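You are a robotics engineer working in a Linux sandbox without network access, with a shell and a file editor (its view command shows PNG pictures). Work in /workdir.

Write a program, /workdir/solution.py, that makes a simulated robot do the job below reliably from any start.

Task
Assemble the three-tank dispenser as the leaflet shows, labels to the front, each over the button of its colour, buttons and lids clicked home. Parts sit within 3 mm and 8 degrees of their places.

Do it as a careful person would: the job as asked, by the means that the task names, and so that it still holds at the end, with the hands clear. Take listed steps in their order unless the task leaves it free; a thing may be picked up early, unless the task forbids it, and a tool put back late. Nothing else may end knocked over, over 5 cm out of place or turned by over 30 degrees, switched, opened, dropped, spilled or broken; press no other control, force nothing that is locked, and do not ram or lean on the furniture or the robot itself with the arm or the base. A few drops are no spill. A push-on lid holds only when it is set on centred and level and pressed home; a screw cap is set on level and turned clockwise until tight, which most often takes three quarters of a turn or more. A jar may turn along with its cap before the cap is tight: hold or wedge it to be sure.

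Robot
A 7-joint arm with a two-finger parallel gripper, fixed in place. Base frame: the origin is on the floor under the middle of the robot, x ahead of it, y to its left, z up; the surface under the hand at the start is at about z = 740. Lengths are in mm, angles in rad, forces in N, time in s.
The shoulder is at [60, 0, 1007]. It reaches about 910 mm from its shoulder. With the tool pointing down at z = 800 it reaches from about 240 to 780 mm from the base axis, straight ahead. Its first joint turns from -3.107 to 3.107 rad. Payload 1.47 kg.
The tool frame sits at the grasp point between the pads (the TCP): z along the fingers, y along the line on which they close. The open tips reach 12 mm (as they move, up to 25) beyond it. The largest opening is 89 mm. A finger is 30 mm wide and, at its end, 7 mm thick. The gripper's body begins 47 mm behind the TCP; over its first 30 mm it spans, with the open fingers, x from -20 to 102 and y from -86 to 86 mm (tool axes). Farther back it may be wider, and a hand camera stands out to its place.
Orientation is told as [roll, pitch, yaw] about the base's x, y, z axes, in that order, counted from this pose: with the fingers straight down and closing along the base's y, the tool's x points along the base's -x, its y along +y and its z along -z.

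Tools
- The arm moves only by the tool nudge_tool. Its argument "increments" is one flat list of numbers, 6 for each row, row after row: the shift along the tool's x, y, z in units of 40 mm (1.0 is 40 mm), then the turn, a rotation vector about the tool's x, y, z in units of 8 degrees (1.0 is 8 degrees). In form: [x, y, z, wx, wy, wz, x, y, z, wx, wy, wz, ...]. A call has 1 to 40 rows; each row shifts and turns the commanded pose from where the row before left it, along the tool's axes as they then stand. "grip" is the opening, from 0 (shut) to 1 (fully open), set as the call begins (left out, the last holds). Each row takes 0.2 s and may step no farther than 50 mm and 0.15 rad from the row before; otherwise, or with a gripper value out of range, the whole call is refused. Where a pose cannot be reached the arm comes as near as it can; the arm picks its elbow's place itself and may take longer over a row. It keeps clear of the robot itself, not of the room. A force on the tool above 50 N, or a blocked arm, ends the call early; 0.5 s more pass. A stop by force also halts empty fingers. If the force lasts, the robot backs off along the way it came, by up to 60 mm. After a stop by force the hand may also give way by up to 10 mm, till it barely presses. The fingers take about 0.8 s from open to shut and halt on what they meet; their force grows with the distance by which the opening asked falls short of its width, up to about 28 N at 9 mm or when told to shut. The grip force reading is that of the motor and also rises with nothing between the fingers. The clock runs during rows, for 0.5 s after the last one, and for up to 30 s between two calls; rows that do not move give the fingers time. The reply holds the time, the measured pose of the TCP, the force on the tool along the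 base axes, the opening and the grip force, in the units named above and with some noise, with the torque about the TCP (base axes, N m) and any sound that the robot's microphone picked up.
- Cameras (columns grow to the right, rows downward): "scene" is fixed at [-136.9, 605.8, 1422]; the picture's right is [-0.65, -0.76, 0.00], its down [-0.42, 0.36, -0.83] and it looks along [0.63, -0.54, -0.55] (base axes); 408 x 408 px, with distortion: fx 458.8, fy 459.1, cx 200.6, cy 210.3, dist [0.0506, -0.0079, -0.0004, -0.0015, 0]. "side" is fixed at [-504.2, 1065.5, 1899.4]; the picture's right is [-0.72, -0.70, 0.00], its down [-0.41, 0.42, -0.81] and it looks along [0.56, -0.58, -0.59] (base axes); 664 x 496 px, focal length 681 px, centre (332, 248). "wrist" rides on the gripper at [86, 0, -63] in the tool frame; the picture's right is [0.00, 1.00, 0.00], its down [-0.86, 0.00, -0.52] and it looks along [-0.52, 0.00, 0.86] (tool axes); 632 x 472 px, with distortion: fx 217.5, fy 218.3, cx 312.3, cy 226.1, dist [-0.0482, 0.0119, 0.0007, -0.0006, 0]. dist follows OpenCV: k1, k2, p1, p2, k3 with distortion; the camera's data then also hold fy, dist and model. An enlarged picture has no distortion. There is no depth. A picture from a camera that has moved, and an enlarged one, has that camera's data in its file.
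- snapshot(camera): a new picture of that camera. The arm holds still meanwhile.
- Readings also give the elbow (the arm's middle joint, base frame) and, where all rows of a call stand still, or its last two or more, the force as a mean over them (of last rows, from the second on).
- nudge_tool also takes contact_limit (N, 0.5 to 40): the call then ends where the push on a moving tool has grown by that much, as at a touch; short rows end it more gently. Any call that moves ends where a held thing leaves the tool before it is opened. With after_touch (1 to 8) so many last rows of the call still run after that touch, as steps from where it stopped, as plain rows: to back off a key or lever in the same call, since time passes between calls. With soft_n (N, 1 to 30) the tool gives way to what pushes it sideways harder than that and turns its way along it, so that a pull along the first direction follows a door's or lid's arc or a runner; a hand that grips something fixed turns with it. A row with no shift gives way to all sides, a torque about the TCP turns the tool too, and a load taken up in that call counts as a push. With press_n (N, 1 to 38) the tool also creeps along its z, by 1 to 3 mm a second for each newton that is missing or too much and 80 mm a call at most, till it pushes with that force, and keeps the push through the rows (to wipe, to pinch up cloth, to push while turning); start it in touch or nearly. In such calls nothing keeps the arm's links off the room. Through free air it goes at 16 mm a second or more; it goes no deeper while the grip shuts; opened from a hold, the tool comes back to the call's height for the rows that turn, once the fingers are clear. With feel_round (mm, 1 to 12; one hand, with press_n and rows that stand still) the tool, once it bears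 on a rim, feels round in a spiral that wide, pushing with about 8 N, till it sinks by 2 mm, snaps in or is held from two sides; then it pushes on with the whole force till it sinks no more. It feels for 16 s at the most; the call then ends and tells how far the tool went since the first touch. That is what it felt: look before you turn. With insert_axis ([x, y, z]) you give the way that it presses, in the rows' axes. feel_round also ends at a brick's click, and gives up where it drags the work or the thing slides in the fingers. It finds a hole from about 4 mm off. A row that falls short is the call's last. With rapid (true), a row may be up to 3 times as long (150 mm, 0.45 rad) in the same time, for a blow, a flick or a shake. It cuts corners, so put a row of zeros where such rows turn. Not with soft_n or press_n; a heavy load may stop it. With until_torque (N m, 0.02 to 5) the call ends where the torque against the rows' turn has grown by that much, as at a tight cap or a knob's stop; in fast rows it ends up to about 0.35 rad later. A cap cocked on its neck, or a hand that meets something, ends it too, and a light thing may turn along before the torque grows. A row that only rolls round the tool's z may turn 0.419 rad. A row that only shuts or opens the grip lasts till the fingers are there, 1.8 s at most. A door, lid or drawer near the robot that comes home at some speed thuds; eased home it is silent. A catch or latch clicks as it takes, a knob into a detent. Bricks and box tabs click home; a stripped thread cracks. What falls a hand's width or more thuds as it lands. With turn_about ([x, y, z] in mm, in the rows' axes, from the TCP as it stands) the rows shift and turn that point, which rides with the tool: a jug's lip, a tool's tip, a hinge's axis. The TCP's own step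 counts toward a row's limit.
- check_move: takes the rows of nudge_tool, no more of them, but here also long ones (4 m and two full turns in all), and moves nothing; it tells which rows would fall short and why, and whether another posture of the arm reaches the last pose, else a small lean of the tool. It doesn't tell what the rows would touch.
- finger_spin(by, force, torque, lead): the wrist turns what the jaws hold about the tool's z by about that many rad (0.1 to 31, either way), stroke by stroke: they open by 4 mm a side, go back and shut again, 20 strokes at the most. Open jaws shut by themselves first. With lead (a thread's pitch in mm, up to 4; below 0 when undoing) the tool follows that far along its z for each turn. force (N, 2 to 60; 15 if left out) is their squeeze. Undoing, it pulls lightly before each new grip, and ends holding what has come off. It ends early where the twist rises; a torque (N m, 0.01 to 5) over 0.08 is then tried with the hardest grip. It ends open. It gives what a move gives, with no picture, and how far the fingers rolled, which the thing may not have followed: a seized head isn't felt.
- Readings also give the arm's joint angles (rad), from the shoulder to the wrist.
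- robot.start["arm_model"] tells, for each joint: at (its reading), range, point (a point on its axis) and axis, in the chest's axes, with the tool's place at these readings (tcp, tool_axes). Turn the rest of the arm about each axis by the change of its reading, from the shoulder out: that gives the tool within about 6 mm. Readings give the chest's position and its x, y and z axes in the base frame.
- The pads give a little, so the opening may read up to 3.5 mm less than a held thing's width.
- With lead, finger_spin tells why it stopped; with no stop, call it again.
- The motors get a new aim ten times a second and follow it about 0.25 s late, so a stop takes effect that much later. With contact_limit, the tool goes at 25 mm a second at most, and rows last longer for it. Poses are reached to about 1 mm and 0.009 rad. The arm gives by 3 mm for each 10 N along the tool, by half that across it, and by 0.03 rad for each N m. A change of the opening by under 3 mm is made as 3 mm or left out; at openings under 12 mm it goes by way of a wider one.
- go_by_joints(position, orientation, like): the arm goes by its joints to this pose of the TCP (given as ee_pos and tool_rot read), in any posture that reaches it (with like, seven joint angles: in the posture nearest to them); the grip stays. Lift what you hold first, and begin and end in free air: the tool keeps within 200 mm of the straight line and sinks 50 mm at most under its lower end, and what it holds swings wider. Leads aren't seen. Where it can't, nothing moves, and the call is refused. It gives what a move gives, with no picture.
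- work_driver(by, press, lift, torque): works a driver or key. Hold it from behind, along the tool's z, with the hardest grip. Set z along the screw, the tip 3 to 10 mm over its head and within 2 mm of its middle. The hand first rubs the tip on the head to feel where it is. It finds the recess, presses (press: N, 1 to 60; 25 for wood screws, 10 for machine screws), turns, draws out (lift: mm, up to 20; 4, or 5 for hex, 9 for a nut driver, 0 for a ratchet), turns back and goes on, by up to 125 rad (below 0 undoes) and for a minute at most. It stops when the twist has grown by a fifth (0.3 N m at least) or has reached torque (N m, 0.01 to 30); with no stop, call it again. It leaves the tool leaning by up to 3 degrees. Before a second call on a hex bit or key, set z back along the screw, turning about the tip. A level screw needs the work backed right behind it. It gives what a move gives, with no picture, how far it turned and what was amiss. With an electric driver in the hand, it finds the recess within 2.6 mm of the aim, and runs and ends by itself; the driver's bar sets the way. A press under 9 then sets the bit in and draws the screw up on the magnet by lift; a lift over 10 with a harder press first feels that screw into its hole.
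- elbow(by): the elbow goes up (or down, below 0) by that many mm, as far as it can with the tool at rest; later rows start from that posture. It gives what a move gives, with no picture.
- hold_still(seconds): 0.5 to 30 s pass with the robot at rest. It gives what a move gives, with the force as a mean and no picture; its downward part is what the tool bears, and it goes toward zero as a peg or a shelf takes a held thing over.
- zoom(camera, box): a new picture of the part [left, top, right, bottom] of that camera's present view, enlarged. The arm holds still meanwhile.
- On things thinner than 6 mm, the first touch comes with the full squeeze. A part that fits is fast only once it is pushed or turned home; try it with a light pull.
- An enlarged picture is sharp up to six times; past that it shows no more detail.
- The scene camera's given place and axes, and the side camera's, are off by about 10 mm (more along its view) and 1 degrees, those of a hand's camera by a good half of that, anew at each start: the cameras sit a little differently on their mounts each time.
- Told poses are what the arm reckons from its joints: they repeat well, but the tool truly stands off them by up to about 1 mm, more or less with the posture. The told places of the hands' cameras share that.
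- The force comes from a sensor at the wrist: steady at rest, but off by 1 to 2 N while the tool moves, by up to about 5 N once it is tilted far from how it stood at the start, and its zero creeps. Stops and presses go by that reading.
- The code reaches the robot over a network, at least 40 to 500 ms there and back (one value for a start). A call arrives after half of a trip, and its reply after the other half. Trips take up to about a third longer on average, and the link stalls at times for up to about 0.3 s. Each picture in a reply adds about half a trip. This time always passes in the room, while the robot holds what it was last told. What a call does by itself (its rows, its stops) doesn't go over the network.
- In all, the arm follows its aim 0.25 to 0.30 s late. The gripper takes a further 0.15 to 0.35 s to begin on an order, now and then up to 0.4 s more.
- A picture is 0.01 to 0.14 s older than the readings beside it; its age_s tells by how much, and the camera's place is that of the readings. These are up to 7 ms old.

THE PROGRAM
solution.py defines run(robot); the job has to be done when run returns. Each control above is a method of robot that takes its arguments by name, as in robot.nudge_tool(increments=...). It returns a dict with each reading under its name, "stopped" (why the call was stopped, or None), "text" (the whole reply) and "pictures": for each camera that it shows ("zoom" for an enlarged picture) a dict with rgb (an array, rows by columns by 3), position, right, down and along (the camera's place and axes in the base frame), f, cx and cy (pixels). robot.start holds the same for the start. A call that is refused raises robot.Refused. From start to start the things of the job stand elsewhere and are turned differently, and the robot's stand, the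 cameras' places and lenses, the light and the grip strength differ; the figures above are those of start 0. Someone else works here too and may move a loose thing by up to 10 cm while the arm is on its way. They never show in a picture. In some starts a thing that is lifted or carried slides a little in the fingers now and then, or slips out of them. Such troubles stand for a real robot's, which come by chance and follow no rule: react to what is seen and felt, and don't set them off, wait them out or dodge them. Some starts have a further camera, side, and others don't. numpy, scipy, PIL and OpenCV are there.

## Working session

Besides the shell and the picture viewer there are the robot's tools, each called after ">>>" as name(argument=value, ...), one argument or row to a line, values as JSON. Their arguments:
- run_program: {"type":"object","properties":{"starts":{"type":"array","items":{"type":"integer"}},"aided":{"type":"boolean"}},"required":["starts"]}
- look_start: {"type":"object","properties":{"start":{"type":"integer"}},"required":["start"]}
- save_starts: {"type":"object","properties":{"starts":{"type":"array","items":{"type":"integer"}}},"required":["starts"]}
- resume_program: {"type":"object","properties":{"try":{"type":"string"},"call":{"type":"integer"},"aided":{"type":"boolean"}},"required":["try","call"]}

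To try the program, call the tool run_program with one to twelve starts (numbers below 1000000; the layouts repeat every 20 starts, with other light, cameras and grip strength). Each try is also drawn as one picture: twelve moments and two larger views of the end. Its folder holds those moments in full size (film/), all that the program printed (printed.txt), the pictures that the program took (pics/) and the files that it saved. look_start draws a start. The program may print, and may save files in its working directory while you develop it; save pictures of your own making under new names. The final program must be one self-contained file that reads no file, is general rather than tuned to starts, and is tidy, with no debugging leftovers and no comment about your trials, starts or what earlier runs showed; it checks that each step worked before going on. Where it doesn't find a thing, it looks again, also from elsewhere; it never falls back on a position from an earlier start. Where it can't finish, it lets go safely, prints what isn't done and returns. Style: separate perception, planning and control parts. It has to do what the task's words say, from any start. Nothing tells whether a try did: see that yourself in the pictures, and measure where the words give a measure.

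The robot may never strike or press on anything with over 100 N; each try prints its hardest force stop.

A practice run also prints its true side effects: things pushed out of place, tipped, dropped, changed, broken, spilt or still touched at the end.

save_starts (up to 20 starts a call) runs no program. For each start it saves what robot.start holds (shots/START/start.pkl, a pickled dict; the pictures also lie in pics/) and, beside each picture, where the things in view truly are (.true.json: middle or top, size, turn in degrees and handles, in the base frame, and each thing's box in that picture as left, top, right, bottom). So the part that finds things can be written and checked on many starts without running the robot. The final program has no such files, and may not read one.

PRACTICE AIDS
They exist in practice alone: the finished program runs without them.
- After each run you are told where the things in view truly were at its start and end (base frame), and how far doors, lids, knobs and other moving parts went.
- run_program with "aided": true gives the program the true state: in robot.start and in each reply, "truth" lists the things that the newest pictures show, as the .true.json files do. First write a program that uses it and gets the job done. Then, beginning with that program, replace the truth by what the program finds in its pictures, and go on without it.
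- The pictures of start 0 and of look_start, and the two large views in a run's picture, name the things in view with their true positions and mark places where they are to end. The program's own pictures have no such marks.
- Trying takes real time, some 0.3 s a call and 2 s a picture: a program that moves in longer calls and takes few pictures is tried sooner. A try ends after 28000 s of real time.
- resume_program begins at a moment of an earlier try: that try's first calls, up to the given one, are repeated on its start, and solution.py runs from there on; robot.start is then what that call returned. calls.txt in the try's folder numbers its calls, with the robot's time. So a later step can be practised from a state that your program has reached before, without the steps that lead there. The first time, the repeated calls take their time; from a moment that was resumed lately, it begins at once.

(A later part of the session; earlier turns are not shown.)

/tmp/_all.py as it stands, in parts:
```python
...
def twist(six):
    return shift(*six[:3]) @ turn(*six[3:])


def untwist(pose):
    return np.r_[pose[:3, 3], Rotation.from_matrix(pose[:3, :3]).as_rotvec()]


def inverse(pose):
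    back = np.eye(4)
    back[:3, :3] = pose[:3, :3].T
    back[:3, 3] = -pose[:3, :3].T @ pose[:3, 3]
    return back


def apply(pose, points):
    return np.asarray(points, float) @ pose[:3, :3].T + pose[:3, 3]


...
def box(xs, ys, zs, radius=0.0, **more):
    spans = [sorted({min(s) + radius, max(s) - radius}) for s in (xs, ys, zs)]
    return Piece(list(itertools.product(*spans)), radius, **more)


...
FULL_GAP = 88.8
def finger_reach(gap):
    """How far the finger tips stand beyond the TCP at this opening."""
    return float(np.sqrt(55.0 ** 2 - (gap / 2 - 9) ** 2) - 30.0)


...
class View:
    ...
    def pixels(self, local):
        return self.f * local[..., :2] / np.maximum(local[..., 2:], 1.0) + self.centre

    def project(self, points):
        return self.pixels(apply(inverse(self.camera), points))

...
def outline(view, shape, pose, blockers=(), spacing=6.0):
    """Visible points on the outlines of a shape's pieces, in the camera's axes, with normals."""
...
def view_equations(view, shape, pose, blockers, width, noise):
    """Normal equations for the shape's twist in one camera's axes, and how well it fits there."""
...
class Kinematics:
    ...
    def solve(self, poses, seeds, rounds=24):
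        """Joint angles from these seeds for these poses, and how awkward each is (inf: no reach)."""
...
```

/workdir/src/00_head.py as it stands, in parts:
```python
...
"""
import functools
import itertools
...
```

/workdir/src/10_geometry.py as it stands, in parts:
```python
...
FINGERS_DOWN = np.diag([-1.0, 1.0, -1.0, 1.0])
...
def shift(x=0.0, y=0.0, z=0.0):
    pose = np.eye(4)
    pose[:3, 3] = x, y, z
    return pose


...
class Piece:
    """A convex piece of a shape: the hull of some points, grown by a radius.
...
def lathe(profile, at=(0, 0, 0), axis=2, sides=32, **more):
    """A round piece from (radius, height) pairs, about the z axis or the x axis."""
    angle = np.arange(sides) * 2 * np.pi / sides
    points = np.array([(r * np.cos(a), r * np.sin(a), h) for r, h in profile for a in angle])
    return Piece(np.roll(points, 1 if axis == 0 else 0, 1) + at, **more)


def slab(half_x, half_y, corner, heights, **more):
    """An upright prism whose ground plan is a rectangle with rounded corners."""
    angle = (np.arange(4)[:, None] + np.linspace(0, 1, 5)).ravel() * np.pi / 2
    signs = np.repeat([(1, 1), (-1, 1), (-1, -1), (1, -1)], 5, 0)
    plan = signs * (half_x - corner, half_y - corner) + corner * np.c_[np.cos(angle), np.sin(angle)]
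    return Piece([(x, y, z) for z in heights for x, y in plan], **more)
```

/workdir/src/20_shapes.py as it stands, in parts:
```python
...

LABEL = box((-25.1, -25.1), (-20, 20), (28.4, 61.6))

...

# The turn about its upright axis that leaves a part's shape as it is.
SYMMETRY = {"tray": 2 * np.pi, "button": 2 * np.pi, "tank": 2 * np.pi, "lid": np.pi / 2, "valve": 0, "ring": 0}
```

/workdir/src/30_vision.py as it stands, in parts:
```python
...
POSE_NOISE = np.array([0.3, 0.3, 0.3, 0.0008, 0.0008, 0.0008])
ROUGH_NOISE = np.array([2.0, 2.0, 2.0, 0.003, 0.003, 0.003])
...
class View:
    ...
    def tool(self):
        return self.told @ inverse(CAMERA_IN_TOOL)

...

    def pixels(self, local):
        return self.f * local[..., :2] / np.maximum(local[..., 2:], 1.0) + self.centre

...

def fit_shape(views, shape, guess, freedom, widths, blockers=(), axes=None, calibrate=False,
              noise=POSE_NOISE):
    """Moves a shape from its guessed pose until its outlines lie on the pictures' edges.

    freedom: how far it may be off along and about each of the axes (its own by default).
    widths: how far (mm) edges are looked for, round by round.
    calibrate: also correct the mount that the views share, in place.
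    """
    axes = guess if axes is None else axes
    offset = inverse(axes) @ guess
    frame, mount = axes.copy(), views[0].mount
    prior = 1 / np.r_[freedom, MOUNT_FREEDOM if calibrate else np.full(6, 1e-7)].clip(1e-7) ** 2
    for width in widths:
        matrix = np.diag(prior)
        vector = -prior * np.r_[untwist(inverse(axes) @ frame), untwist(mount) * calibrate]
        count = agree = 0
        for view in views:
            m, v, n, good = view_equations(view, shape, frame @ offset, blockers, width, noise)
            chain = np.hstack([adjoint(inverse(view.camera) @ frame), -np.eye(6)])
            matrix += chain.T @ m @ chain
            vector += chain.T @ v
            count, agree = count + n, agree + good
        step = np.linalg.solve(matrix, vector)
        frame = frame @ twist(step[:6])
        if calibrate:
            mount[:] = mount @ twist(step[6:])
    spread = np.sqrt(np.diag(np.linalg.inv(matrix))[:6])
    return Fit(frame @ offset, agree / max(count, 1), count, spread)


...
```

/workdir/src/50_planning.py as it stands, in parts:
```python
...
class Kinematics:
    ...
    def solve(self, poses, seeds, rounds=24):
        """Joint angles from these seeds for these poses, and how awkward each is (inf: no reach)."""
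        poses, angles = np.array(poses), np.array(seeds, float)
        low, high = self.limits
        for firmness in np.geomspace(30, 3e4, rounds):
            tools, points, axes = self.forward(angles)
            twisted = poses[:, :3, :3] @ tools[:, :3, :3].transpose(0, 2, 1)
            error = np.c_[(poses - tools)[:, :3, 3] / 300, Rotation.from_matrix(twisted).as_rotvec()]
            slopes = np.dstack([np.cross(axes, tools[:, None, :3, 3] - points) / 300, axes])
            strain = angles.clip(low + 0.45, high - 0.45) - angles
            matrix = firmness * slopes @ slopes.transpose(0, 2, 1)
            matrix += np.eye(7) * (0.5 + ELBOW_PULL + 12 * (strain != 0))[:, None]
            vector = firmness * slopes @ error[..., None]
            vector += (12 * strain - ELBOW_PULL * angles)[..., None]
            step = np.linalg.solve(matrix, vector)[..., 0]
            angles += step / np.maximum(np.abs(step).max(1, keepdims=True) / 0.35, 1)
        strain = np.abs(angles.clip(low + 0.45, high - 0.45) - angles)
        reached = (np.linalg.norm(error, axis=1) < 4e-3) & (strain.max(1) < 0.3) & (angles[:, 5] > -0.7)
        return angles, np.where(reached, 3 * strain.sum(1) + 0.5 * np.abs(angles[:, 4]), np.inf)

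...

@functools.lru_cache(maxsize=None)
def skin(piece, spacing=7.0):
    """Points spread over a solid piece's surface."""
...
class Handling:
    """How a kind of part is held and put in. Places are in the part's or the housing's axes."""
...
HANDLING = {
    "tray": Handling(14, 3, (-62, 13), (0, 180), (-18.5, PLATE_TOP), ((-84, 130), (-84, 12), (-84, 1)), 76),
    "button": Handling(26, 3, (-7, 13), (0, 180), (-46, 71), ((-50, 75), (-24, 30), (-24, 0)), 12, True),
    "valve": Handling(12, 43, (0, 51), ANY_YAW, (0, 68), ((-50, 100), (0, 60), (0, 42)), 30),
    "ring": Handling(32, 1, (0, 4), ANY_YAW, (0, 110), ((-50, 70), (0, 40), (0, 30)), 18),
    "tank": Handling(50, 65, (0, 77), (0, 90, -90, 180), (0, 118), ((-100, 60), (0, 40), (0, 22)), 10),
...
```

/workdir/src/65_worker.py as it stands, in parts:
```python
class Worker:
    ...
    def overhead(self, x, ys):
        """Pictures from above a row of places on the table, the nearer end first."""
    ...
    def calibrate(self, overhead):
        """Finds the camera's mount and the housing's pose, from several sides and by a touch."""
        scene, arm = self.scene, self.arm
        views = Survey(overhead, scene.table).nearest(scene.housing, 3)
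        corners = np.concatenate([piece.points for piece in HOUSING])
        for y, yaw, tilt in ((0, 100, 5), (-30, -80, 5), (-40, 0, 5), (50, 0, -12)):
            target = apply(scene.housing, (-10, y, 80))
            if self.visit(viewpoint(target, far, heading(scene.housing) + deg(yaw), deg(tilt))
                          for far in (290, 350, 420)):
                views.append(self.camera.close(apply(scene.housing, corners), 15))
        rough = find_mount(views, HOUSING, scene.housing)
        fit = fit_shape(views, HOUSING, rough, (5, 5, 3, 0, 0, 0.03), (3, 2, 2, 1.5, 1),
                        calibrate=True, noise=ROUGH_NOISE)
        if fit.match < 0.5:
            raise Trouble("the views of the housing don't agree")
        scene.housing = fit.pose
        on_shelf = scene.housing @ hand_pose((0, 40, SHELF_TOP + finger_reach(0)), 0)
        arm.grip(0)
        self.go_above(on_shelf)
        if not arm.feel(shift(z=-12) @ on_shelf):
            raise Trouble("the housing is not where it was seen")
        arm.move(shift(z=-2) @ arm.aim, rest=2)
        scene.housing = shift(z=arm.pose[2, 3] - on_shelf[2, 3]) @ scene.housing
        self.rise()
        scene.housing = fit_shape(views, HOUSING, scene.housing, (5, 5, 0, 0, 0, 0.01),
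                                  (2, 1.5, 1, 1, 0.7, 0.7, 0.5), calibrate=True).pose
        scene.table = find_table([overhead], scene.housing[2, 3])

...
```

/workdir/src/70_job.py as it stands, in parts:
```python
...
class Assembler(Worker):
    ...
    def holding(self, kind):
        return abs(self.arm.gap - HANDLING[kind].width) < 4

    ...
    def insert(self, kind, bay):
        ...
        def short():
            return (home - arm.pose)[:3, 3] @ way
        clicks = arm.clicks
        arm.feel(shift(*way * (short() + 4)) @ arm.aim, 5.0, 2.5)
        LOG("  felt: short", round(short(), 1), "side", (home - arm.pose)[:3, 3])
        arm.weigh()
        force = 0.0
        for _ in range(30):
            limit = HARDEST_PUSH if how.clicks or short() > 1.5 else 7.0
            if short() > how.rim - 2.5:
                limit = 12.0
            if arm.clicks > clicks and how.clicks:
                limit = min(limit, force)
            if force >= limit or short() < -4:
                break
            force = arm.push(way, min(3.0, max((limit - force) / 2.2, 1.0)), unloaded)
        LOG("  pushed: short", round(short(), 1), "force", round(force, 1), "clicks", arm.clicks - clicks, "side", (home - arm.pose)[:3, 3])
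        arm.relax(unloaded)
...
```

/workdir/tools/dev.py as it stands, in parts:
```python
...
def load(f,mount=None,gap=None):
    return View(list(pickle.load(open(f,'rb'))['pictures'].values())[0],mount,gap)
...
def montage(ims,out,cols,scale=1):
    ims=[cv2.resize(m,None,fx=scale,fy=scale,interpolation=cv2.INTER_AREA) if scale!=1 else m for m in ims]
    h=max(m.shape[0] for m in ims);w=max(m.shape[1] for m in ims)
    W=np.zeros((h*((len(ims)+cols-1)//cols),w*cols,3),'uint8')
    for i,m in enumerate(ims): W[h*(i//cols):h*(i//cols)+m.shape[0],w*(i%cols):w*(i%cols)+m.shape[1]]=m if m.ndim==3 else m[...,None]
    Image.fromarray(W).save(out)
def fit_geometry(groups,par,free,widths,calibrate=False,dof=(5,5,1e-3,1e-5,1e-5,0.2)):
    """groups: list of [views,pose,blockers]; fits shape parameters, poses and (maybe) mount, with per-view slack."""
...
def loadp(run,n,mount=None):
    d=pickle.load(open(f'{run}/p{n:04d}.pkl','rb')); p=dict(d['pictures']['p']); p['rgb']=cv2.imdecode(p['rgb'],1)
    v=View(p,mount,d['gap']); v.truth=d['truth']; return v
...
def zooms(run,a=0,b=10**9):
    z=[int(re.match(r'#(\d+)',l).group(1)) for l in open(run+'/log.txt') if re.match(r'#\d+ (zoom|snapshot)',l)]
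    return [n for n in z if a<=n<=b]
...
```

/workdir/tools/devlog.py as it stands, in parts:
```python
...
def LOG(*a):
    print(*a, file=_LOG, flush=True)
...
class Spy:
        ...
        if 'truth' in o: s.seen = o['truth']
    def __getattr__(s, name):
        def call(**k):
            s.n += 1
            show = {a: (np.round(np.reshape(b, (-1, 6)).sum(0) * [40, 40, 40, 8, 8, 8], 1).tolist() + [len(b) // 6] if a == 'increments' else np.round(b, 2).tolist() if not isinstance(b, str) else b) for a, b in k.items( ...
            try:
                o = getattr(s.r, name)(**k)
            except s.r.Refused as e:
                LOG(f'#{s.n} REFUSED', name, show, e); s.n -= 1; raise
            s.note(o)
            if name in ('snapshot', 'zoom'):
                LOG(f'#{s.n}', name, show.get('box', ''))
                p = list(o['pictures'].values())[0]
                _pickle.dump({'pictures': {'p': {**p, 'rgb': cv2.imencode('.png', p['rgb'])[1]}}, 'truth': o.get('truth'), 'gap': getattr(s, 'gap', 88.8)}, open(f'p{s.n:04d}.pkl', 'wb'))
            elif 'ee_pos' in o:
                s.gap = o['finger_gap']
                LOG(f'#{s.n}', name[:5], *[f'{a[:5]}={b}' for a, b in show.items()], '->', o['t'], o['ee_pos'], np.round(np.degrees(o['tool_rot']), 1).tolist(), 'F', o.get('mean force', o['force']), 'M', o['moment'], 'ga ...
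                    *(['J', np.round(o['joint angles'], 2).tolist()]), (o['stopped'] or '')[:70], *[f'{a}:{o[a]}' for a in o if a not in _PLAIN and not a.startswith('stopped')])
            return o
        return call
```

View /workdir/view/a.png

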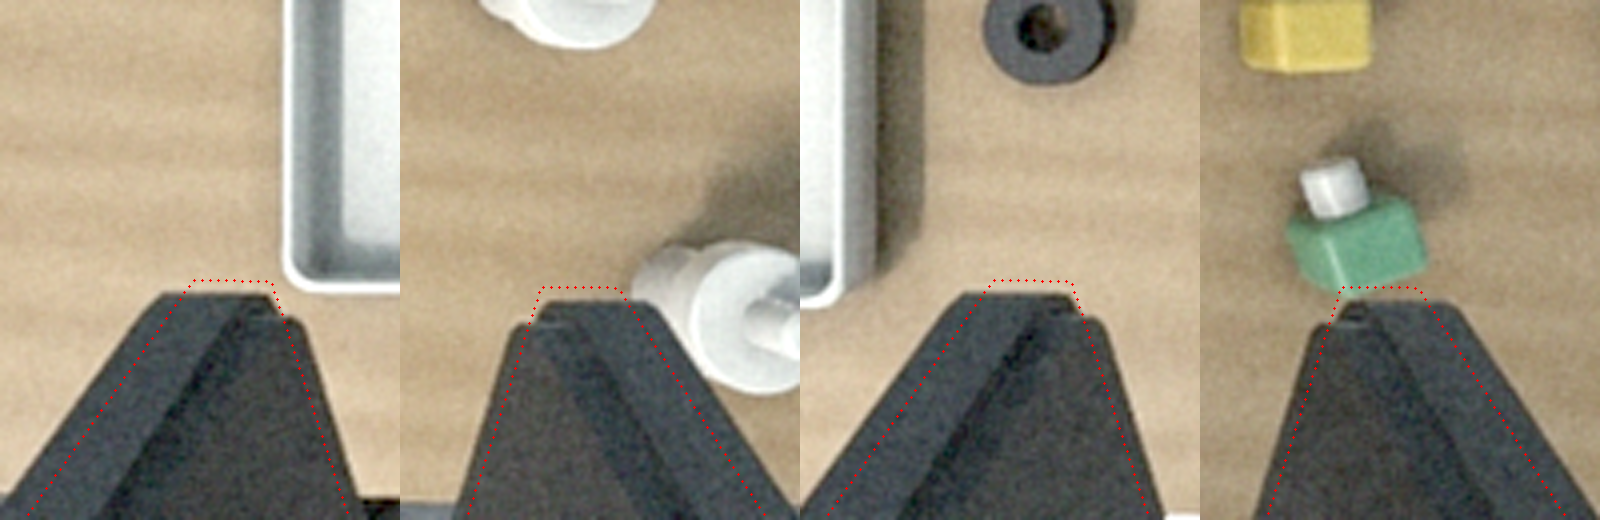

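```bash
cd /workdir && cat > tools/g4.py <<'E'
exec(open('/workdir/tools/dev.py').read())
r='runs/014_start0'; m=np.load('tools/mount2.npy')
V=[loadp(r,n,m) for n in zooms(r)[:16]]
for v in V: v.valid[:]=1
def F(p):
    h=FULL_GAP/2; tip=finger_reach(FULL_GAP)
    return [q for s in(-1,1) for q in (box((-15,15),(s*(h+p['F_a']),s*(h+p['F_b'])),(tip-37,tip+p['F_t'])),box((-14,14),(s*(h+p['F_c']),s*(h+p['F_a'])),(tip-37,tip+p['F_p'])))]
par=dict(F_a=2,F_b=7.5,F_t=-1,F_c=0,F_p=-2)
G=[[[v],v.tool,F] for v in V]
import io,contextlib
b=io.StringIO()
with contextlib.redirect_stdout(b): par=fit_geometry(G,par,list(par),[.7,.5,.5,.3,.3,.2,.2,.2],False,dof=(1e-4,)*3+(1e-6,)*3)
print(b.getvalue()[:260])
ims=[]
for v in V[2:6]:
    u=v.project(apply(v.tool,[(15,s*47,5) for s in(-1,1)])); u=u[np.argmin(abs(u[:,0]-316))].astype(int)
    im=(255*(v.rgb/140.).clip(0,1)**.6).astype('uint8'); k=4
    x0,y0=u[0]-50,min(u[1]-45,472-130); big=cv2.resize(im[y0:y0+130,x0:x0+100],None,fx=k,fy=k,interpolation=cv2.INTER_CUBIC)
    p,n,o=outline(v,F(par),v.tool,spacing=2)
    for q in (v.pixels(p)-(x0,y0)+.5)*k-.5: cv2.circle(big,(int(q[0]),int(q[1])),1,(255,0,0),-1)
    ims.append(big)
montage(ims,'view/a.png',4,1)
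for r in ['runs/014_start0']+sorted(glob.glob('runs/013*')):
    m,H,L=pickle.load(open(r+'/cal.pkl','rb')); V=[loadp(r,n,m) for n in zooms(r)[:16]]
    M=np.zeros((6,6)); m0=m.copy()
    for v in V: v.valid[:]=1
    for w in (2,1,.7,.5,.3,.3):
        A=np.diag([1e-2]*3+[1e10]*3); b=np.zeros(6); n=g=0
        for v in V:
            a,c,k,good=view_equations(v,F(par),v.tool,(),w,0.0); A=A+a; b-=c; n+=k; g+=good
        m[:]=m@twist(np.linalg.solve(A,b))
    print(r,untwist(m0)*[1,1,1,57,57,57],'finger shift',untwist(inverse(m0)@m)[:3],g/n,V[0].gap)
E
python3 tools/g4.py
```

```text
match 0.77 F_a=2.01(0.11) F_b=8.06(0.10) F_t=-1.19(0.13) F_c=-0.25(0.12) F_p=-2.06(0.15)
 view slack rms [0.02 0.05 0.01 0.03 0.02 0.01]
 pose F [ 361.63  356.39 1095.91] [-173.46   -0.23  -47.92]
 pose F [ 361.56  356.46 1096.  ] [-173.45   -0.27  -47.95]
 po
runs/014_start0 [ 1.6   5.34  4.98  0.27  0.23 -0.34] finger shift [-0.13 -0.84  0.43] 0.805813722515089 88.8
runs/013_start1 [  6.81  -4.04 -13.19   0.69  -0.35  -0.11] finger shift [-0.11 -0.68  0.07] 0.7699983204142451 88.8
runs/013_start12 [ 4.15  1.84 -5.9   0.04 -0.11 -0.27] finger shift [ 0.36 -0.97  0.45] 0.7254948587543697 88.8
runs/013_start7 [ 3.85  3.41  6.47 -0.14 -0.   -0.16] finger shift [ 0.12 -1.13  0.15] 0.7746238676280728 88.9
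runs/013_start9 [-3.17  1.32  6.76  0.15  0.11  0.02] finger shift [ 0.32 -1.32  0.73] 0.7971622505925484 88.8
```

View /workdir/view/a.png

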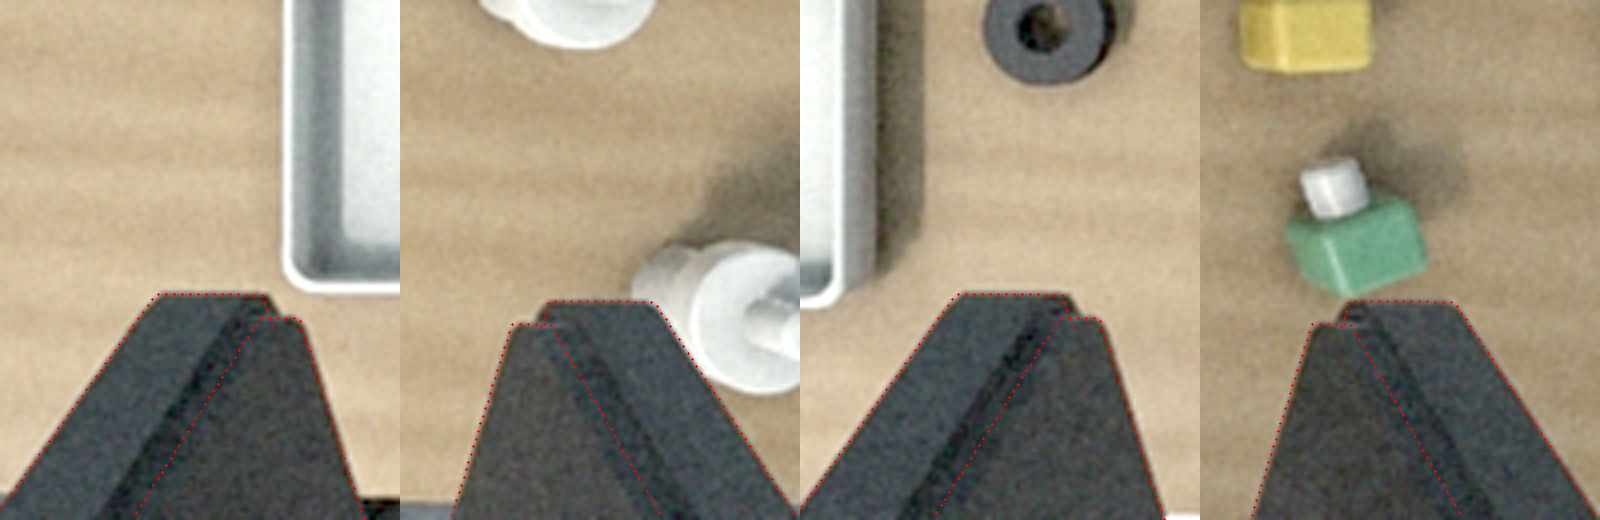

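```bash
cd /workdir && python3 - <<'E'
import re
def sub(f,a,b,n=1):
    s=open(f).read(); assert a in s,(f,a); open(f,'w').write(s.replace(a,b) if n==0 else s.replace(a,b,n))
s=open('src/20_shapes.py').read()
i=s.index('LABEL = box'); j=s.index('# The turn about its upright')
s=s[:i]+'''LABEL = box((-25.1, -25.1), (-20.2, 20.2), (29.5, 62.3))

# A part's axes: under its middle as it stands in the dispenser, x to the back.
SHAPES = {
    "tray": [slab(45, 100, 9, (4.3, 16), foot=4.3), box((-75, -43.5), (-7, 7), (0, 24), 2.8),
             slab(42.3, 97.3, 6.3, (16,))],
    "button": [box((-10, 10), (-13, 13), (0, 26), 4.0),
               lathe([(7, 10), (7, 20.5), (5.5, 22)], (0, 0, 13), 0)],
    "valve": [lathe([(10.3, 0), (12, 1.7), (12, 30)]), lathe([(18, 29.8), (18, 41.1), (17.3, 41.8)]),
              lathe([(6, 41.8), (6, 58.6), (4.6, 60)]), lathe([(4.6, 60)])],
    "ring": [lathe([(16, 0), (16, 8)]), lathe([(16, 8)]), lathe([(6.3, 8)])],
    "tank": [slab(25, 25, 4.6, (2.5, 90), foot=2.5), slab(25, 25, 4.6, (90,)), LABEL],
    "lid": [box((-21.2, 21.2), (-21.2, 21.2), (0, 7)), box((-25.5, 25.5), (-25.5, 25.5), (6.8, 10.9), 1.2),
            lathe([(7.9, 10.9), (9, 21.7), (8.1, 25)]), lathe([(8.1, 25)])]}

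'''+s[j:]
s=s.replace('''@functools.lru_cache(maxsize=None)
def _fingers''','''# The tips and pads of the fully open fingers, as the camera sees them.
FINGER_TIPS = [box((-x, x), (side * inner, side * outer), (-25, tip))
               for x, inner, outer, tip in ((15, 46.4, 52.45, 10.9), (14, 44.15, 46.4, 10.0)) for side in (-1, 1)]


@functools.lru_cache(maxsize=None)
def _fingers''')
open('src/20_shapes.py','w').write(s)
sub('src/10_geometry.py','''def slab(half_x, half_y, corner, heights, **more):
    """An upright prism whose ground plan is a rectangle with rounded corners."""''','''def slab(half_x, half_y, corner, heights, foot=0.0):
    """An upright prism on a rectangle with rounded corners, with a foot that tapers below it."""''')
sub('src/10_geometry.py','''    plan = signs * (half_x - corner, half_y - corner) + corner * np.c_[np.cos(angle), np.sin(angle)]
    return Piece([(x, y, z) for z in heights for x, y in plan], **more)''','''    centres, rays = signs * (half_x - corner, half_y - corner), np.c_[np.cos(angle), np.sin(angle)]
    levels = [(corner, z) for z in heights] + ([(corner - foot, heights[0] - foot)] if foot else [])
    return Piece([(x, y, z) for radius, z in levels for x, y in centres + radius * rays])''')
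sub('src/30_vision.py','''    def pixels(self, local):''','''    def with_hand(self):
        """The same view, without the hand masked out."""
        view = copy.copy(self)
        view.valid = np.ones_like(self.valid)
        return view

    def pixels(self, local):''')
sub('src/00_head.py','import functools','import copy\nimport functools')
sub('src/30_vision.py','''blockers=(), axes=None, calibrate=False,
              noise=POSE_NOISE):''','''blockers=(), axes=None, noise=POSE_NOISE,
              finger_views=()):''')
sub('src/30_vision.py','''    calibrate: also correct the mount that the views share, in place.
    """
''','''    finger_views: views of the open fingers. With them, the shared mount is corrected too.
    """
    calibrate = bool(finger_views)
''')
sub('src/30_vision.py','''        step = np.linalg.solve(matrix, vector)
        frame''','''        for view in finger_views:
            m, v, _, _ = view_equations(view, FINGER_TIPS, view.tool, (), 0.7 * width, POSE_NOISE)
            matrix[6:, 6:] += m
            vector[6:] -= v
        step = np.linalg.solve(matrix, vector)
        frame''')
sub('src/65_worker.py','''        rough = find_mount''','''        fingers = [view.with_hand() for view in overhead[:12]]
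        rough = find_mount''')
sub('src/65_worker.py','calibrate=True, noise=ROUGH_NOISE','noise=ROUGH_NOISE, finger_views=fingers')
sub('src/65_worker.py','calibrate=True).pose','finger_views=fingers).pose')
sub('src/50_planning.py','Handling(14, 3, (-62, 13)','Handling(14, 3, (-65, 13)')
sub('src/70_job.py','return abs(self.arm.gap - HANDLING[kind].width) < 4','return -(7 if kind == "ring" else 3.5) < self.arm.gap - HANDLING[kind].width < 3')
sub('src/70_job.py','''            if short() > how.rim - 2.5:''','''            if short() > how.rim - 2.5:''')
sub('tools/devlog.py','''                LOG(f'#{s.n}', name, show.get('box', ''))
''','''                LOG(f'#{s.n}', name, show.get('box', ''), s.near(o))
''')
sub('tools/devlog.py','''    def __getattr__''','''    def near(s, o):
        if not o.get('truth') or not hasattr(s, 'tool'): return ''
        t = min([t for t in o['truth'] if 'centre' in t], key=lambda t: np.linalg.norm(np.array(t['centre']) - s.tool[:3, 3]))
        return f"T {t['name']} {t['centre']} rel {apply(inverse(s.tool), t['centre']).round(1).tolist()} yaw {t['yaw']} tilt {t['tilt']}"
    def __getattr__''')
sub('tools/devlog.py','''                s.gap = o['finger_gap']
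''','''                s.gap = o['finger_gap']; s.tool = shift(*o['ee_pos']); s.tool[:3, :3] = Rotation.from_euler('xyz', o['tool_rot']).as_matrix(); s.tool = s.tool @ FINGERS_DOWN
''')
print(5*9)
E
python3 -c "
import numpy as np
print(np.sqrt(55**2-(44.4-9)**2)-30)"; tools/build.sh tools/devlog.py; python3 -c "import solution" ; rm -f log.txt; python3 tools/det.py runs/013_start1 runs/013_start9 2>&1 | tail -12
```

```text
45
12.093229859444143
   tank [0.8  0.93 0.06 0.  ] [0.87 1.   0.14 0.01] g95 y24 p-54
   button [ 0.84  1.   -0.15  0.31] [0.89 1.   0.14 0.35] g107 y27 p-64
   lid [0.77 1.   0.5  0.  ] [0.86 1.   0.52 0.  ]   
   rejected/unused [('tray', 0.46, 0.91, 0.56, 0.01), ('tray', 0.43, 0.89, 0.58, 0.01), ('tray', 0.39, 0.71, 0.43, 0.01), ('tray', 0.38, 0.63, 0.47, 0.01), ('lid', 0.4, 0.9, 0.29, 0.0)]
runs/013_start9 16 of 16 leaflet [ 99.  24. -57.] 16.9
   tray [0.63 1.   0.65 0.01] [0.63 1.   0.65 0.01] 
   valve [0.76 1.   0.02 0.  ] [0.8  1.   0.45 0.  ]   
   ring [ 0.85  1.   -0.88  0.02] [ 0.89  1.   -0.69  0.02]   
   tank [0.77 0.94 0.01 0.  ] [0.84 1.   0.12 0.01] g75 y22 p-47
   button [ 0.88  0.99 -0.13  0.31] [0.91 1.   0.22 0.34] g108 y27 p-64
   lid [0.77 1.   0.5  0.  ] [0.84 1.   0.54 0.01]   
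   rejected/unused [('tray', 0.46, 0.86, 0.61, 0.01), ('tray', 0.49, 0.87, 0.64, 0.01), ('tray', 0.38, 0.7, 0.46, 0.01), ('tray', 0.36, 0.68, 0.54, 0.01), ('tank', 0.72, 0.98, -1.5, 0.01), ('tank', 0.7, 0.99, -1.51, 0.01), ('lid', 0.42, 0.94, -1.13, 0.01), ('lid', 0.42, 0.92, 0.46, 0.0), ('lid', 0.37, 0.86, 0.38, 0.0), ('button', 0.51, 0.63, -1.13, 0.02), ('button', 0.43, 0.92, -0.88, 0.02), ('ring', 0.41, 0.95, -1.1, 0.01), ('ring', 0.37, 0.66, -1.24, 0.02), ('ring', 0.36, 0.78, -1.18, 0.02)]
```

>>> run_program(
  starts=[1,2,3,4,5,6],
  aided=true,
)

```text
start 1: the program ran to its end; ended at 2451 s after 1708 calls; force stops 0; side effects: none; picture: runs/015_start1/film.png
truly, at the start (base frame, mm): drip tray middle [465.0, 166.0, 752.0], turned -123.0 degrees; valve middle [486.0, -112.0, 770.0], turned 154.0 degrees; seal ring middle [740.0, 1.0, 744.0], turned 137.0 degrees; green label tank middle [661.0, 223.0, 785.0], turned -108.0 degrees; valve middle [619.0, -279.0, 770.0], turned 161.0 degrees; seal ring middle [729.0, 81.0, 744.0], turned 6.0 degrees; yellow label tank middle [618.0, 123.0, 785.0], turned -77.0 degrees; valve middle [678.0, -90.0, 770.0], turned -132.0 degrees; seal ring middle [523.0, 344.0, 744.0], turned -175.0 degrees; pink label tank middle [596.0, 339.0, 785.0], turned 62.0 degrees; green push button middle [465.0, -384.0, 753.0], turned -86.0 degrees; tank lid middle [498.0, -238.0, 752.0], turned -98.0 degrees; yellow push button middle [388.0, -316.0, 753.0], turned -85.0 degrees; tank lid middle [529.0, -337.0, 752.0], turned -104.0 degrees; pink push button middle [428.0, -257.0, 753.0], turned -66.0 degrees; tank lid middle [559.0, -420.0, 752.0], turned -118.0 degrees
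truly, at the end (base frame, mm): drip tray middle [529.0, -55.0, 757.0], turned -114.0 degrees; valve middle [453.0, -490.0, 770.0], turned -72.0 degrees; seal ring middle [740.0, 1.0, 744.0], turned 137.0 degrees; green label tank middle [661.0, 223.0, 785.0], turned -108.0 degrees; valve middle [619.0, -279.0, 770.0], turned 161.0 degrees; seal ring middle [729.0, 81.0, 744.0], turned 6.0 degrees; yellow label tank middle [618.0, 123.0, 785.0], turned -77.0 degrees; valve middle [678.0, -90.0, 770.0], turned -132.0 degrees; seal ring middle [523.0, 344.0, 744.0], turned -175.0 degrees; pink label tank middle [596.0, 339.0, 785.0], turned 62.0 degrees; green push button middle [465.0, -384.0, 753.0], turned -86.0 degrees; tank lid middle [498.0, -238.0, 752.0], turned -98.0 degrees; yellow push button middle [388.0, -316.0, 753.0], turned -85.0 degrees; tank lid middle [529.0, -337.0, 752.0], turned -104.0 degrees; pink push button middle [428.0, -257.0, 753.0], turned -66.0 degrees; tank lid middle [559.0, -420.0, 752.0], turned -118.0 degrees
TROUBLE tray 1 stopped in row 3: the arm was blocked; the commanded pose is now the measured one
TROUBLE tray 1 no tray is in sight
TROUBLE tray 1 no tray is in sight
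TROUBLE button 0 something has been moved
TROUBLE button 0 something has been moved
TROUBLE button 0 something has been moved
TROUBLE button 1 no button is in sight
TROUBLE button 1 no button is in sight
TROUBLE button 1 no button is in sight
TROUBLE button 2 no button is in sight
TROUBLE button 2 no button is in sight
TROUBLE button 2 no button is in sight
TROUBLE valve 0 something has been moved
TROUBLE valve 0 something has been moved
TROUBLE valve 0 something has been moved
TROUBLE valve 1 something has been moved
TROUBLE valve 1 something has been moved
TROUBLE valve 1 something has been moved
TROUBLE valve 2 something has been moved
TROUBLE valve 2 something has been moved
TROUBLE valve 2 something has been moved

start 2: the program crashed; ended at 219 s after 118 calls; force stops 0; side effects: triple button0 is still touched; picture: runs/015_start2/film.png
truly, at the start (base frame, mm): drip tray middle [307.0, 252.0, 752.0], turned -59.0 degrees; valve middle [315.0, -27.0, 770.0], turned 100.0 degrees; seal ring middle [577.0, -86.0, 744.0], turned 58.0 degrees; green label tank middle [584.0, 242.0, 785.0], turned -65.0 degrees; valve middle [570.0, -169.0, 770.0], turned -135.0 degrees; seal ring middle [588.0, 92.0, 744.0], turned -34.0 degrees; yellow label tank middle [500.0, 160.0, 785.0], turned -101.0 degrees; valve middle [442.0, -432.0, 770.0], turned 145.0 degrees; seal ring middle [562.0, 28.0, 744.0], turned 58.0 degrees; pink label tank middle [519.0, 337.0, 785.0], turned 105.0 degrees; green push button middle [252.0, -317.0, 753.0], turned -89.0 degrees; tank lid middle [345.0, -246.0, 752.0], turned -162.0 degrees; yellow push button middle [242.0, -372.0, 753.0], turned -103.0 degrees; tank lid middle [431.0, -336.0, 752.0],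 turned -80.0 degrees; pink push button middle [311.0, -310.0, 753.0], turned -94.0 degrees; tank lid middle [337.0, -374.0, 752.0], turned -76.0 degrees
truly, at the end (base frame, mm): drip tray middle [376.0, -53.0, 757.0], turned -111.0 degrees; valve middle [407.0, 365.0, 770.0], turned -171.0 degrees; seal ring middle [577.0, -86.0, 744.0], turned 58.0 degrees; green label tank middle [584.0, 242.0, 785.0], turned -65.0 degrees; valve middle [570.0, -169.0, 770.0], turned -135.0 degrees; seal ring middle [588.0, 92.0, 744.0], turned -34.0 degrees; yellow label tank middle [500.0, 160.0, 785.0], turned -101.0 degrees; valve middle [442.0, -432.0, 770.0], turned 145.0 degrees; seal ring middle [562.0, 28.0, 744.0], turned 58.0 degrees; pink label tank middle [519.0, 337.0, 785.0], turned 105.0 degrees; green push button middle [252.0, -317.0, 883.0], turned -89.0 degrees; tank lid middle [345.0, -246.0, 752.0], turned -162.0 degrees; yellow push button middle [242.0, -372.0, 753.0], turned -103.0 degrees; tank lid middle [431.0, -336.0, 752.0], turned -80.0 degrees; pink push button middle [311.0, -310.0, 753.0], turned -94.0 degrees; tank lid middle [337.0, -374.0, 752.0], turned -76.0 degrees
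TROUBLE button 0 it found no way there; nothing moved
Traceback (most recent call last):
  File "solution.py", line 1284, in swing
    stopped = self._follow(self.robot.go_by_joints(
                           ~~~~~~~~~~~~~~~~~~~~~~~^
  File "solution.py", line 1698, in call
    o = getattr(s.r, name)(**k)
Refused: it found no way there; nothing moved

The above exception was the direct cause of the following exception:

Traceback (most recent call last):
  File "solution.py", line 1673, in run
    job.install(kind, bay)
    ~~~~~~~~~~~^^^^^^^^^^^
  File "solution.py", line 1651, in install
    self.insert(kind, bay)
    ~~~~~~~~~~~^^^^^^^^^^^
  File "solution.py", line 1568, in insert
    self.travel(stops[0] @ inverse(self.held.pose))
    ~~~~~~~~~~~^^^^^^^^^^^^^^^^^^^^^^^^^^^^^^^^^^^^
  File "solution.py", line 1355, in travel
    self.arm.swing(stop, angles)
    ~~~~~~~~~~~~~~^^^^^^^^^^^^^^
  File "solution.py", line 1287, in swing
    raise NoWay(str(refusal)) from refusal
<run_path>.NoWay: it found no way there; nothing moved

start 3: the program ran to its end; ended at 716 s after 526 calls; force stops 0; side effects: none; picture: runs/015_start3/film.png
truly, at the start (base frame, mm): drip tray middle [417.0, 374.0, 752.0], turned 67.0 degrees; valve middle [516.0, -446.0, 770.0], turned 100.0 degrees; seal ring middle [358.0, 147.0, 744.0], turned -113.0 degrees; green label tank middle [558.0, 285.0, 785.0], turned -84.0 degrees; valve middle [384.0, 54.0, 770.0], turned -15.0 degrees; seal ring middle [677.0, 201.0, 744.0], turned -118.0 degrees; yellow label tank middle [543.0, 195.0, 785.0], turned 70.0 degrees; valve middle [564.0, -292.0, 770.0], turned 11.0 degrees; seal ring middle [670.0, 279.0, 744.0], turned 148.0 degrees; pink label tank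 middle [648.0, 390.0, 785.0], turned 152.0 degrees; green push button middle [445.0, -209.0, 753.0], turned -95.0 degrees; tank lid middle [549.0, -219.0, 752.0], turned -126.0 degrees; yellow push button middle [347.0, -343.0, 753.0], turned -107.0 degrees; tank lid middle [447.0, -300.0, 752.0], turned -65.0 degrees; pink push button middle [345.0, -235.0, 753.0], turned -114.0 degrees; tank lid middle [408.0, -411.0, 752.0], turned -102.0 degrees
truly, at the end (base frame, mm): drip tray middle [417.0, 374.0, 752.0], turned 67.0 degrees; valve middle [516.0, -446.0, 770.0], turned 100.0 degrees; seal ring middle [358.0, 147.0, 744.0], turned -113.0 degrees; green label tank middle [558.0, 285.0, 785.0], turned -84.0 degrees; valve middle [376.0, 50.0, 770.0], turned -29.0 degrees; seal ring middle [677.0, 201.0, 744.0], turned -118.0 degrees; yellow label tank middle [543.0, 195.0, 785.0], turned 70.0 degrees; valve middle [564.0, -292.0, 770.0], turned 11.0 degrees; seal ring middle [670.0, 279.0, 744.0], turned 148.0 degrees; pink label tank middle [648.0, 390.0, 785.0], turned 152.0 degrees; green push button middle [510.0, 75.0, 824.0], turned 90.0 degrees; tank lid middle [549.0, -219.0, 752.0], turned -126.0 degrees; yellow push button middle [510.0, -5.0, 824.0], turned -90.0 degrees; tank lid middle [447.0, -300.0, 752.0], turned -65.0 degrees; pink push button middle [438.0, -187.0, 753.0], turned -66.0 degrees; tank lid middle [408.0, -411.0, 752.0], turned -102.0 degrees
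TROUBLE tray 1 something has been moved
TROUBLE tray 1 something has been moved
TROUBLE tray 1 something has been moved
TROUBLE button 0 the held thing left the tool; the commanded pose is now the measured one
TROUBLE valve 0 something has been moved
TROUBLE valve 0 something has been moved
TROUBLE valve 0 something has been moved
TROUBLE valve 1 something has been moved
TROUBLE valve 1 something has been moved
TROUBLE valve 1 something has been moved
TROUBLE valve 2 something has been moved
TROUBLE valve 2 something has been moved
TROUBLE valve 2 something has been moved

start 4: the program crashed; ended at 383 s after 250 calls; force stops 0; side effects: triple valve1 is still touched; picture: runs/015_start4/film.png
truly, at the start (base frame, mm): drip tray middle [458.0, 247.0, 752.0], turned -114.0 degrees; valve middle [710.0, -110.0, 770.0], turned -68.0 degrees; seal ring middle [425.0, 36.0, 744.0], turned 145.0 degrees; green label tank middle [670.0, 307.0, 785.0], turned 66.0 degrees; valve middle [604.0, -222.0, 770.0], turned -150.0 degrees; seal ring middle [688.0, 55.0, 744.0], turned 148.0 degrees; yellow label tank middle [612.0, 214.0, 785.0], turned -61.0 degrees; valve middle [468.0, -47.0, 770.0], turned -163.0 degrees; seal ring middle [520.0, 423.0, 744.0], turned 50.0 degrees; pink label tank middle [728.0, 392.0, 785.0], turned 94.0 degrees; green push button middle [406.0, -157.0, 753.0], turned -109.0 degrees; tank lid middle [480.0, -221.0, 752.0], turned -71.0 degrees; yellow push button middle [402.0, -264.0, 753.0], turned -60.0 degrees; tank lid middle [483.0, -303.0, 752.0], turned -104.0 degrees; pink push button middle [388.0, -211.0, 753.0], turned -85.0 degrees; tank lid middle [601.0, -342.0, 752.0], turned 51.0 degrees
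truly, at the end (base frame, mm): drip tray middle [566.0, -6.0, 757.0], turned -90.0 degrees; valve middle [600.0, 74.0, 838.0], turned -106.0 degrees; seal ring middle [403.0, 413.0, 744.0], turned 174.0 degrees; green label tank middle [670.0, 307.0, 785.0], turned 66.0 degrees; valve middle [604.0, -222.0, 900.0], turned -150.0 degrees; seal ring middle [688.0, 55.0, 744.0], turned 148.0 degrees; yellow label tank middle [612.0, 214.0, 785.0], turned -61.0 degrees; valve middle [420.0, -397.0, 770.0], turned -118.0 degrees; seal ring middle [520.0, 423.0, 744.0], turned 50.0 degrees; pink label tank middle [728.0, 392.0, 785.0], turned 94.0 degrees; green push button middle [560.0, 75.0, 824.0], turned -90.0 degrees; tank lid middle [480.0, -221.0, 752.0], turned -71.0 degrees; yellow push button middle [560.0, -5.0, 824.0], turned -90.0 degrees; tank lid middle [483.0, -303.0, 752.0], turned -104.0 degrees; pink push button middle [560.0, -85.0, 824.0], turned -90.0 degrees; tank lid middle [601.0, -342.0, 752.0], turned 51.0 degrees
TROUBLE valve 1 it found no way there; nothing moved
Traceback (most recent call last):
  File "solution.py", line 1284, in swing
    stopped = self._follow(self.robot.go_by_joints(
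                           ~~~~~~~~~~~~~~~~~~~~~~~^
  File "solution.py", line 1698, in call
    o = getattr(s.r, name)(**k)
Refused: it found no way there; nothing moved

The above exception was the direct cause of the following exception:

Traceback (most recent call last):
  File "solution.py", line 1673, in run
    job.install(kind, bay)
    ~~~~~~~~~~~^^^^^^^^^^^
  File "solution.py", line 1651, in install
    self.insert(kind, bay)
    ~~~~~~~~~~~^^^^^^^^^^^
  File "solution.py", line 1568, in insert
    self.travel(stops[0] @ inverse(self.held.pose))
    ~~~~~~~~~~~^^^^^^^^^^^^^^^^^^^^^^^^^^^^^^^^^^^^
  File "solution.py", line 1355, in travel
    self.arm.swing(stop, angles)
    ~~~~~~~~~~~~~~^^^^^^^^^^^^^^
  File "solution.py", line 1287, in swing
    raise NoWay(str(refusal)) from refusal
<run_path>.NoWay: it found no way there; nothing moved

start 5: the program crashed; ended at 1390 s after 1047 calls; force stops 0; side effects: triple button2 on the floor; triple tank0 is still touched; picture: runs/015_start5/film.png
truly, at the start (base frame, mm): drip tray middle [441.0, 337.0, 752.0], turned 74.0 degrees; valve middle [404.0, 5.0, 770.0], turned 71.0 degrees; seal ring middle [685.0, 2.0, 744.0], turned -43.0 degrees; green label tank middle [675.0, 193.0, 785.0], turned -72.0 degrees; valve middle [540.0, -266.0, 770.0], turned 160.0 degrees; seal ring middle [653.0, 76.0, 744.0], turned 38.0 degrees; yellow label tank middle [589.0, 194.0, 785.0], turned -104.0 degrees; valve middle [666.0, -146.0, 770.0], turned 92.0 degrees; seal ring middle [397.0, 90.0, 744.0], turned -59.0 degrees; pink label tank middle [572.0, 384.0, 785.0], turned -12.0 degrees; green push button middle [415.0, -314.0, 753.0], turned -118.0 degrees; tank lid middle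 [363.0, -181.0, 752.0], turned -81.0 degrees; yellow push button middle [392.0, -390.0, 753.0], turned -81.0 degrees; tank lid middle [510.0, -353.0, 752.0], turned -17.0 degrees; pink push button middle [333.0, -252.0, 753.0], turned -96.0 degrees; tank lid middle [410.0, -467.0, 752.0], turned -48.0 degrees
truly, at the end (base frame, mm): drip tray middle [398.0, 294.0, 752.0], turned 75.0 degrees; valve middle [357.0, 170.0, 770.0], turned 131.0 degrees; seal ring middle [685.0, 2.0, 744.0], turned -43.0 degrees; green label tank middle [675.0, 193.0, 915.0], turned -72.0 degrees; valve middle [551.0, 25.0, 838.0], turned -125.0 degrees; seal ring middle [517.0, 12.0, 842.0], turned 158.0 degrees; yellow label tank middle [589.0, 194.0, 785.0], turned -104.0 degrees; valve middle [550.0, -55.0, 838.0], turned -167.0 degrees; seal ring middle [397.0, 90.0, 744.0], turned -59.0 degrees; pink label tank middle [572.0, 384.0, 785.0], turned -12.0 degrees; green push button middle [510.0, 25.0, 824.0], turned -90.0 degrees; tank lid middle [363.0, -181.0, 752.0], turned -81.0 degrees; yellow push button middle [510.0, -55.0, 824.0], turned -90.0 degrees; tank lid middle [510.0, -353.0, 752.0], turned -17.0 degrees; pink push button middle [146.0, -629.0, 16.0], turned 77.0 degrees; tank lid middle [410.0, -467.0, 752.0], turned -48.0 degrees
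TROUBLE tray 1 the fingers missed the tray
TROUBLE tray 1 something has been moved
TROUBLE tray 1 something has been moved
TROUBLE button 2 the held thing left the tool; the commanded pose is now the measured one
TROUBLE button 2 no button is in sight
TROUBLE button 2 no button is in sight
TROUBLE valve 2 no valve is in sight
TROUBLE valve 2 no valve is in sight
TROUBLE valve 2 no valve is in sight
TROUBLE ring 1 something has been moved
TROUBLE ring 1 something has been moved
TROUBLE ring 1 something has been moved
TROUBLE tank 0 it found no way there; nothing moved
Traceback (most recent call last):
  File "solution.py", line 1284, in swing
    stopped = self._follow(self.robot.go_by_joints(
                           ~~~~~~~~~~~~~~~~~~~~~~~^
  File "solution.py", line 1698, in call
    o = getattr(s.r, name)(**k)
Refused: it found no way there; nothing moved

The above exception was the direct cause of the following exception:

Traceback (most recent call last):
  File "solution.py", line 1673, in run
    job.install(kind, bay)
    ~~~~~~~~~~~^^^^^^^^^^^
  File "solution.py", line 1651, in install
    self.insert(kind, bay)
    ~~~~~~~~~~~^^^^^^^^^^^
  File "solution.py", line 1568, in insert
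    self.travel(stops[0] @ inverse(self.held.pose))
    ~~~~~~~~~~~^^^^^^^^^^^^^^^^^^^^^^^^^^^^^^^^^^^^
  File "solution.py", line 1355, in travel
    self.arm.swing(stop, angles)
    ~~~~~~~~~~~~~~^^^^^^^^^^^^^^
  File "solution.py", line 1287, in swing
    raise NoWay(str(refusal)) from refusal
<run_path>.NoWay: it found no way there; nothing moved

start 6: the program crashed; ended at 542 s after 364 calls; force stops 0; side effects: triple valve0 is still touched; picture: runs/015_start6/film.png
truly, at the start (base frame, mm): drip tray middle [398.0, 239.0, 752.0], turned -93.0 degrees; seal ring middle [527.0, 283.0, 744.0], turned 166.0 degrees; green label tank middle [627.0, 348.0, 785.0], turned -61.0 degrees; valve middle [521.0, -356.0, 770.0], turned -84.0 degrees; seal ring middle [647.0, 80.0, 744.0], turned -80.0 degrees; yellow label tank middle [622.0, 184.0, 785.0], turned -93.0 degrees; valve middle [344.0, -486.0, 770.0], turned -148.0 degrees; seal ring middle [326.0, 17.0, 744.0], turned -147.0 degrees; pink label tank middle [619.0, 441.0, 785.0], turned -172.0 degrees; green push button middle [334.0, -270.0, 753.0], turned -121.0 degrees; tank lid middle [505.0, -223.0, 752.0], turned -131.0 degrees; yellow push button middle [290.0, -373.0, 753.0], turned -95.0 degrees; tank lid middle [438.0, -314.0, 752.0], turned -91.0 degrees; pink push button middle [330.0, -67.0, 753.0], turned -95.0 degrees; tank lid middle [454.0, -382.0, 752.0], turned -93.0 degrees
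truly, at the end (base frame, mm): drip tray middle [398.0, 239.0, 752.0], turned -93.0 degrees; valve middle [587.0, -32.0, 979.0], turned 86.0 degrees; seal ring middle [527.0, 283.0, 744.0], turned 166.0 degrees; green label tank middle [627.0, 348.0, 785.0], turned -61.0 degrees; valve middle [499.0, 74.0, 838.0], turned -144.0 degrees; seal ring middle [647.0, 80.0, 744.0], turned -80.0 degrees; yellow label tank middle [622.0, 184.0, 785.0], turned -93.0 degrees; valve middle [499.0, -6.0, 838.0], turned -177.0 degrees; seal ring middle [326.0, 17.0, 744.0], turned -147.0 degrees; pink label tank middle [619.0, 441.0, 785.0], turned -172.0 degrees; green push button middle [460.0, 75.0, 824.0], turned -90.0 degrees; tank lid middle [505.0, -223.0, 752.0], turned -131.0 degrees; yellow push button middle [460.0, -5.0, 824.0], turned -90.0 degrees; tank lid middle [438.0, -314.0, 752.0], turned -91.0 degrees; pink push button middle [330.0, -67.0, 753.0], turned -95.0 degrees; tank lid middle [454.0, -382.0, 752.0], turned -93.0 degrees
TROUBLE tray 1 it found no way there; nothing moved
TROUBLE tray 1 it found no way there; nothing moved
TROUBLE tray 1 it found no way there; nothing moved
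TROUBLE button 2 it found no way there; nothing moved
TROUBLE button 2 it found no way there; nothing moved
TROUBLE button 2 it found no way there; nothing moved
TROUBLE valve 2 it found no way there; nothing moved
Traceback (most recent call last):
  File "solution.py", line 1284, in swing
    stopped = self._follow(self.robot.go_by_joints(
                           ~~~~~~~~~~~~~~~~~~~~~~~^
  File "solution.py", line 1698, in call
    o = getattr(s.r, name)(**k)
Refused: it found no way there; nothing moved

The above exception was the direct cause of the following exception:

Traceback (most recent call last):
  File "solution.py", line 1673, in run
    job.install(kind, bay)
    ~~~~~~~~~~~^^^^^^^^^^^
  File "solution.py", line 1651, in install
    self.insert(kind, bay)
    ~~~~~~~~~~~^^^^^^^^^^^
  File "solution.py", line 1568, in insert
    self.travel(stops[0] @ inverse(self.held.pose))
    ~~~~~~~~~~~^^^^^^^^^^^^^^^^^^^^^^^^^^^^^^^^^^^^
  File "solution.py", line 1355, in travel
    self.arm.swing(stop, angles)
    ~~~~~~~~~~~~~~^^^^^^^^^^^^^^
  File "solution.py", line 1287, in swing
    raise NoWay(str(refusal)) from refusal
<run_path>.NoWay: it found no way there; nothing moved
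```

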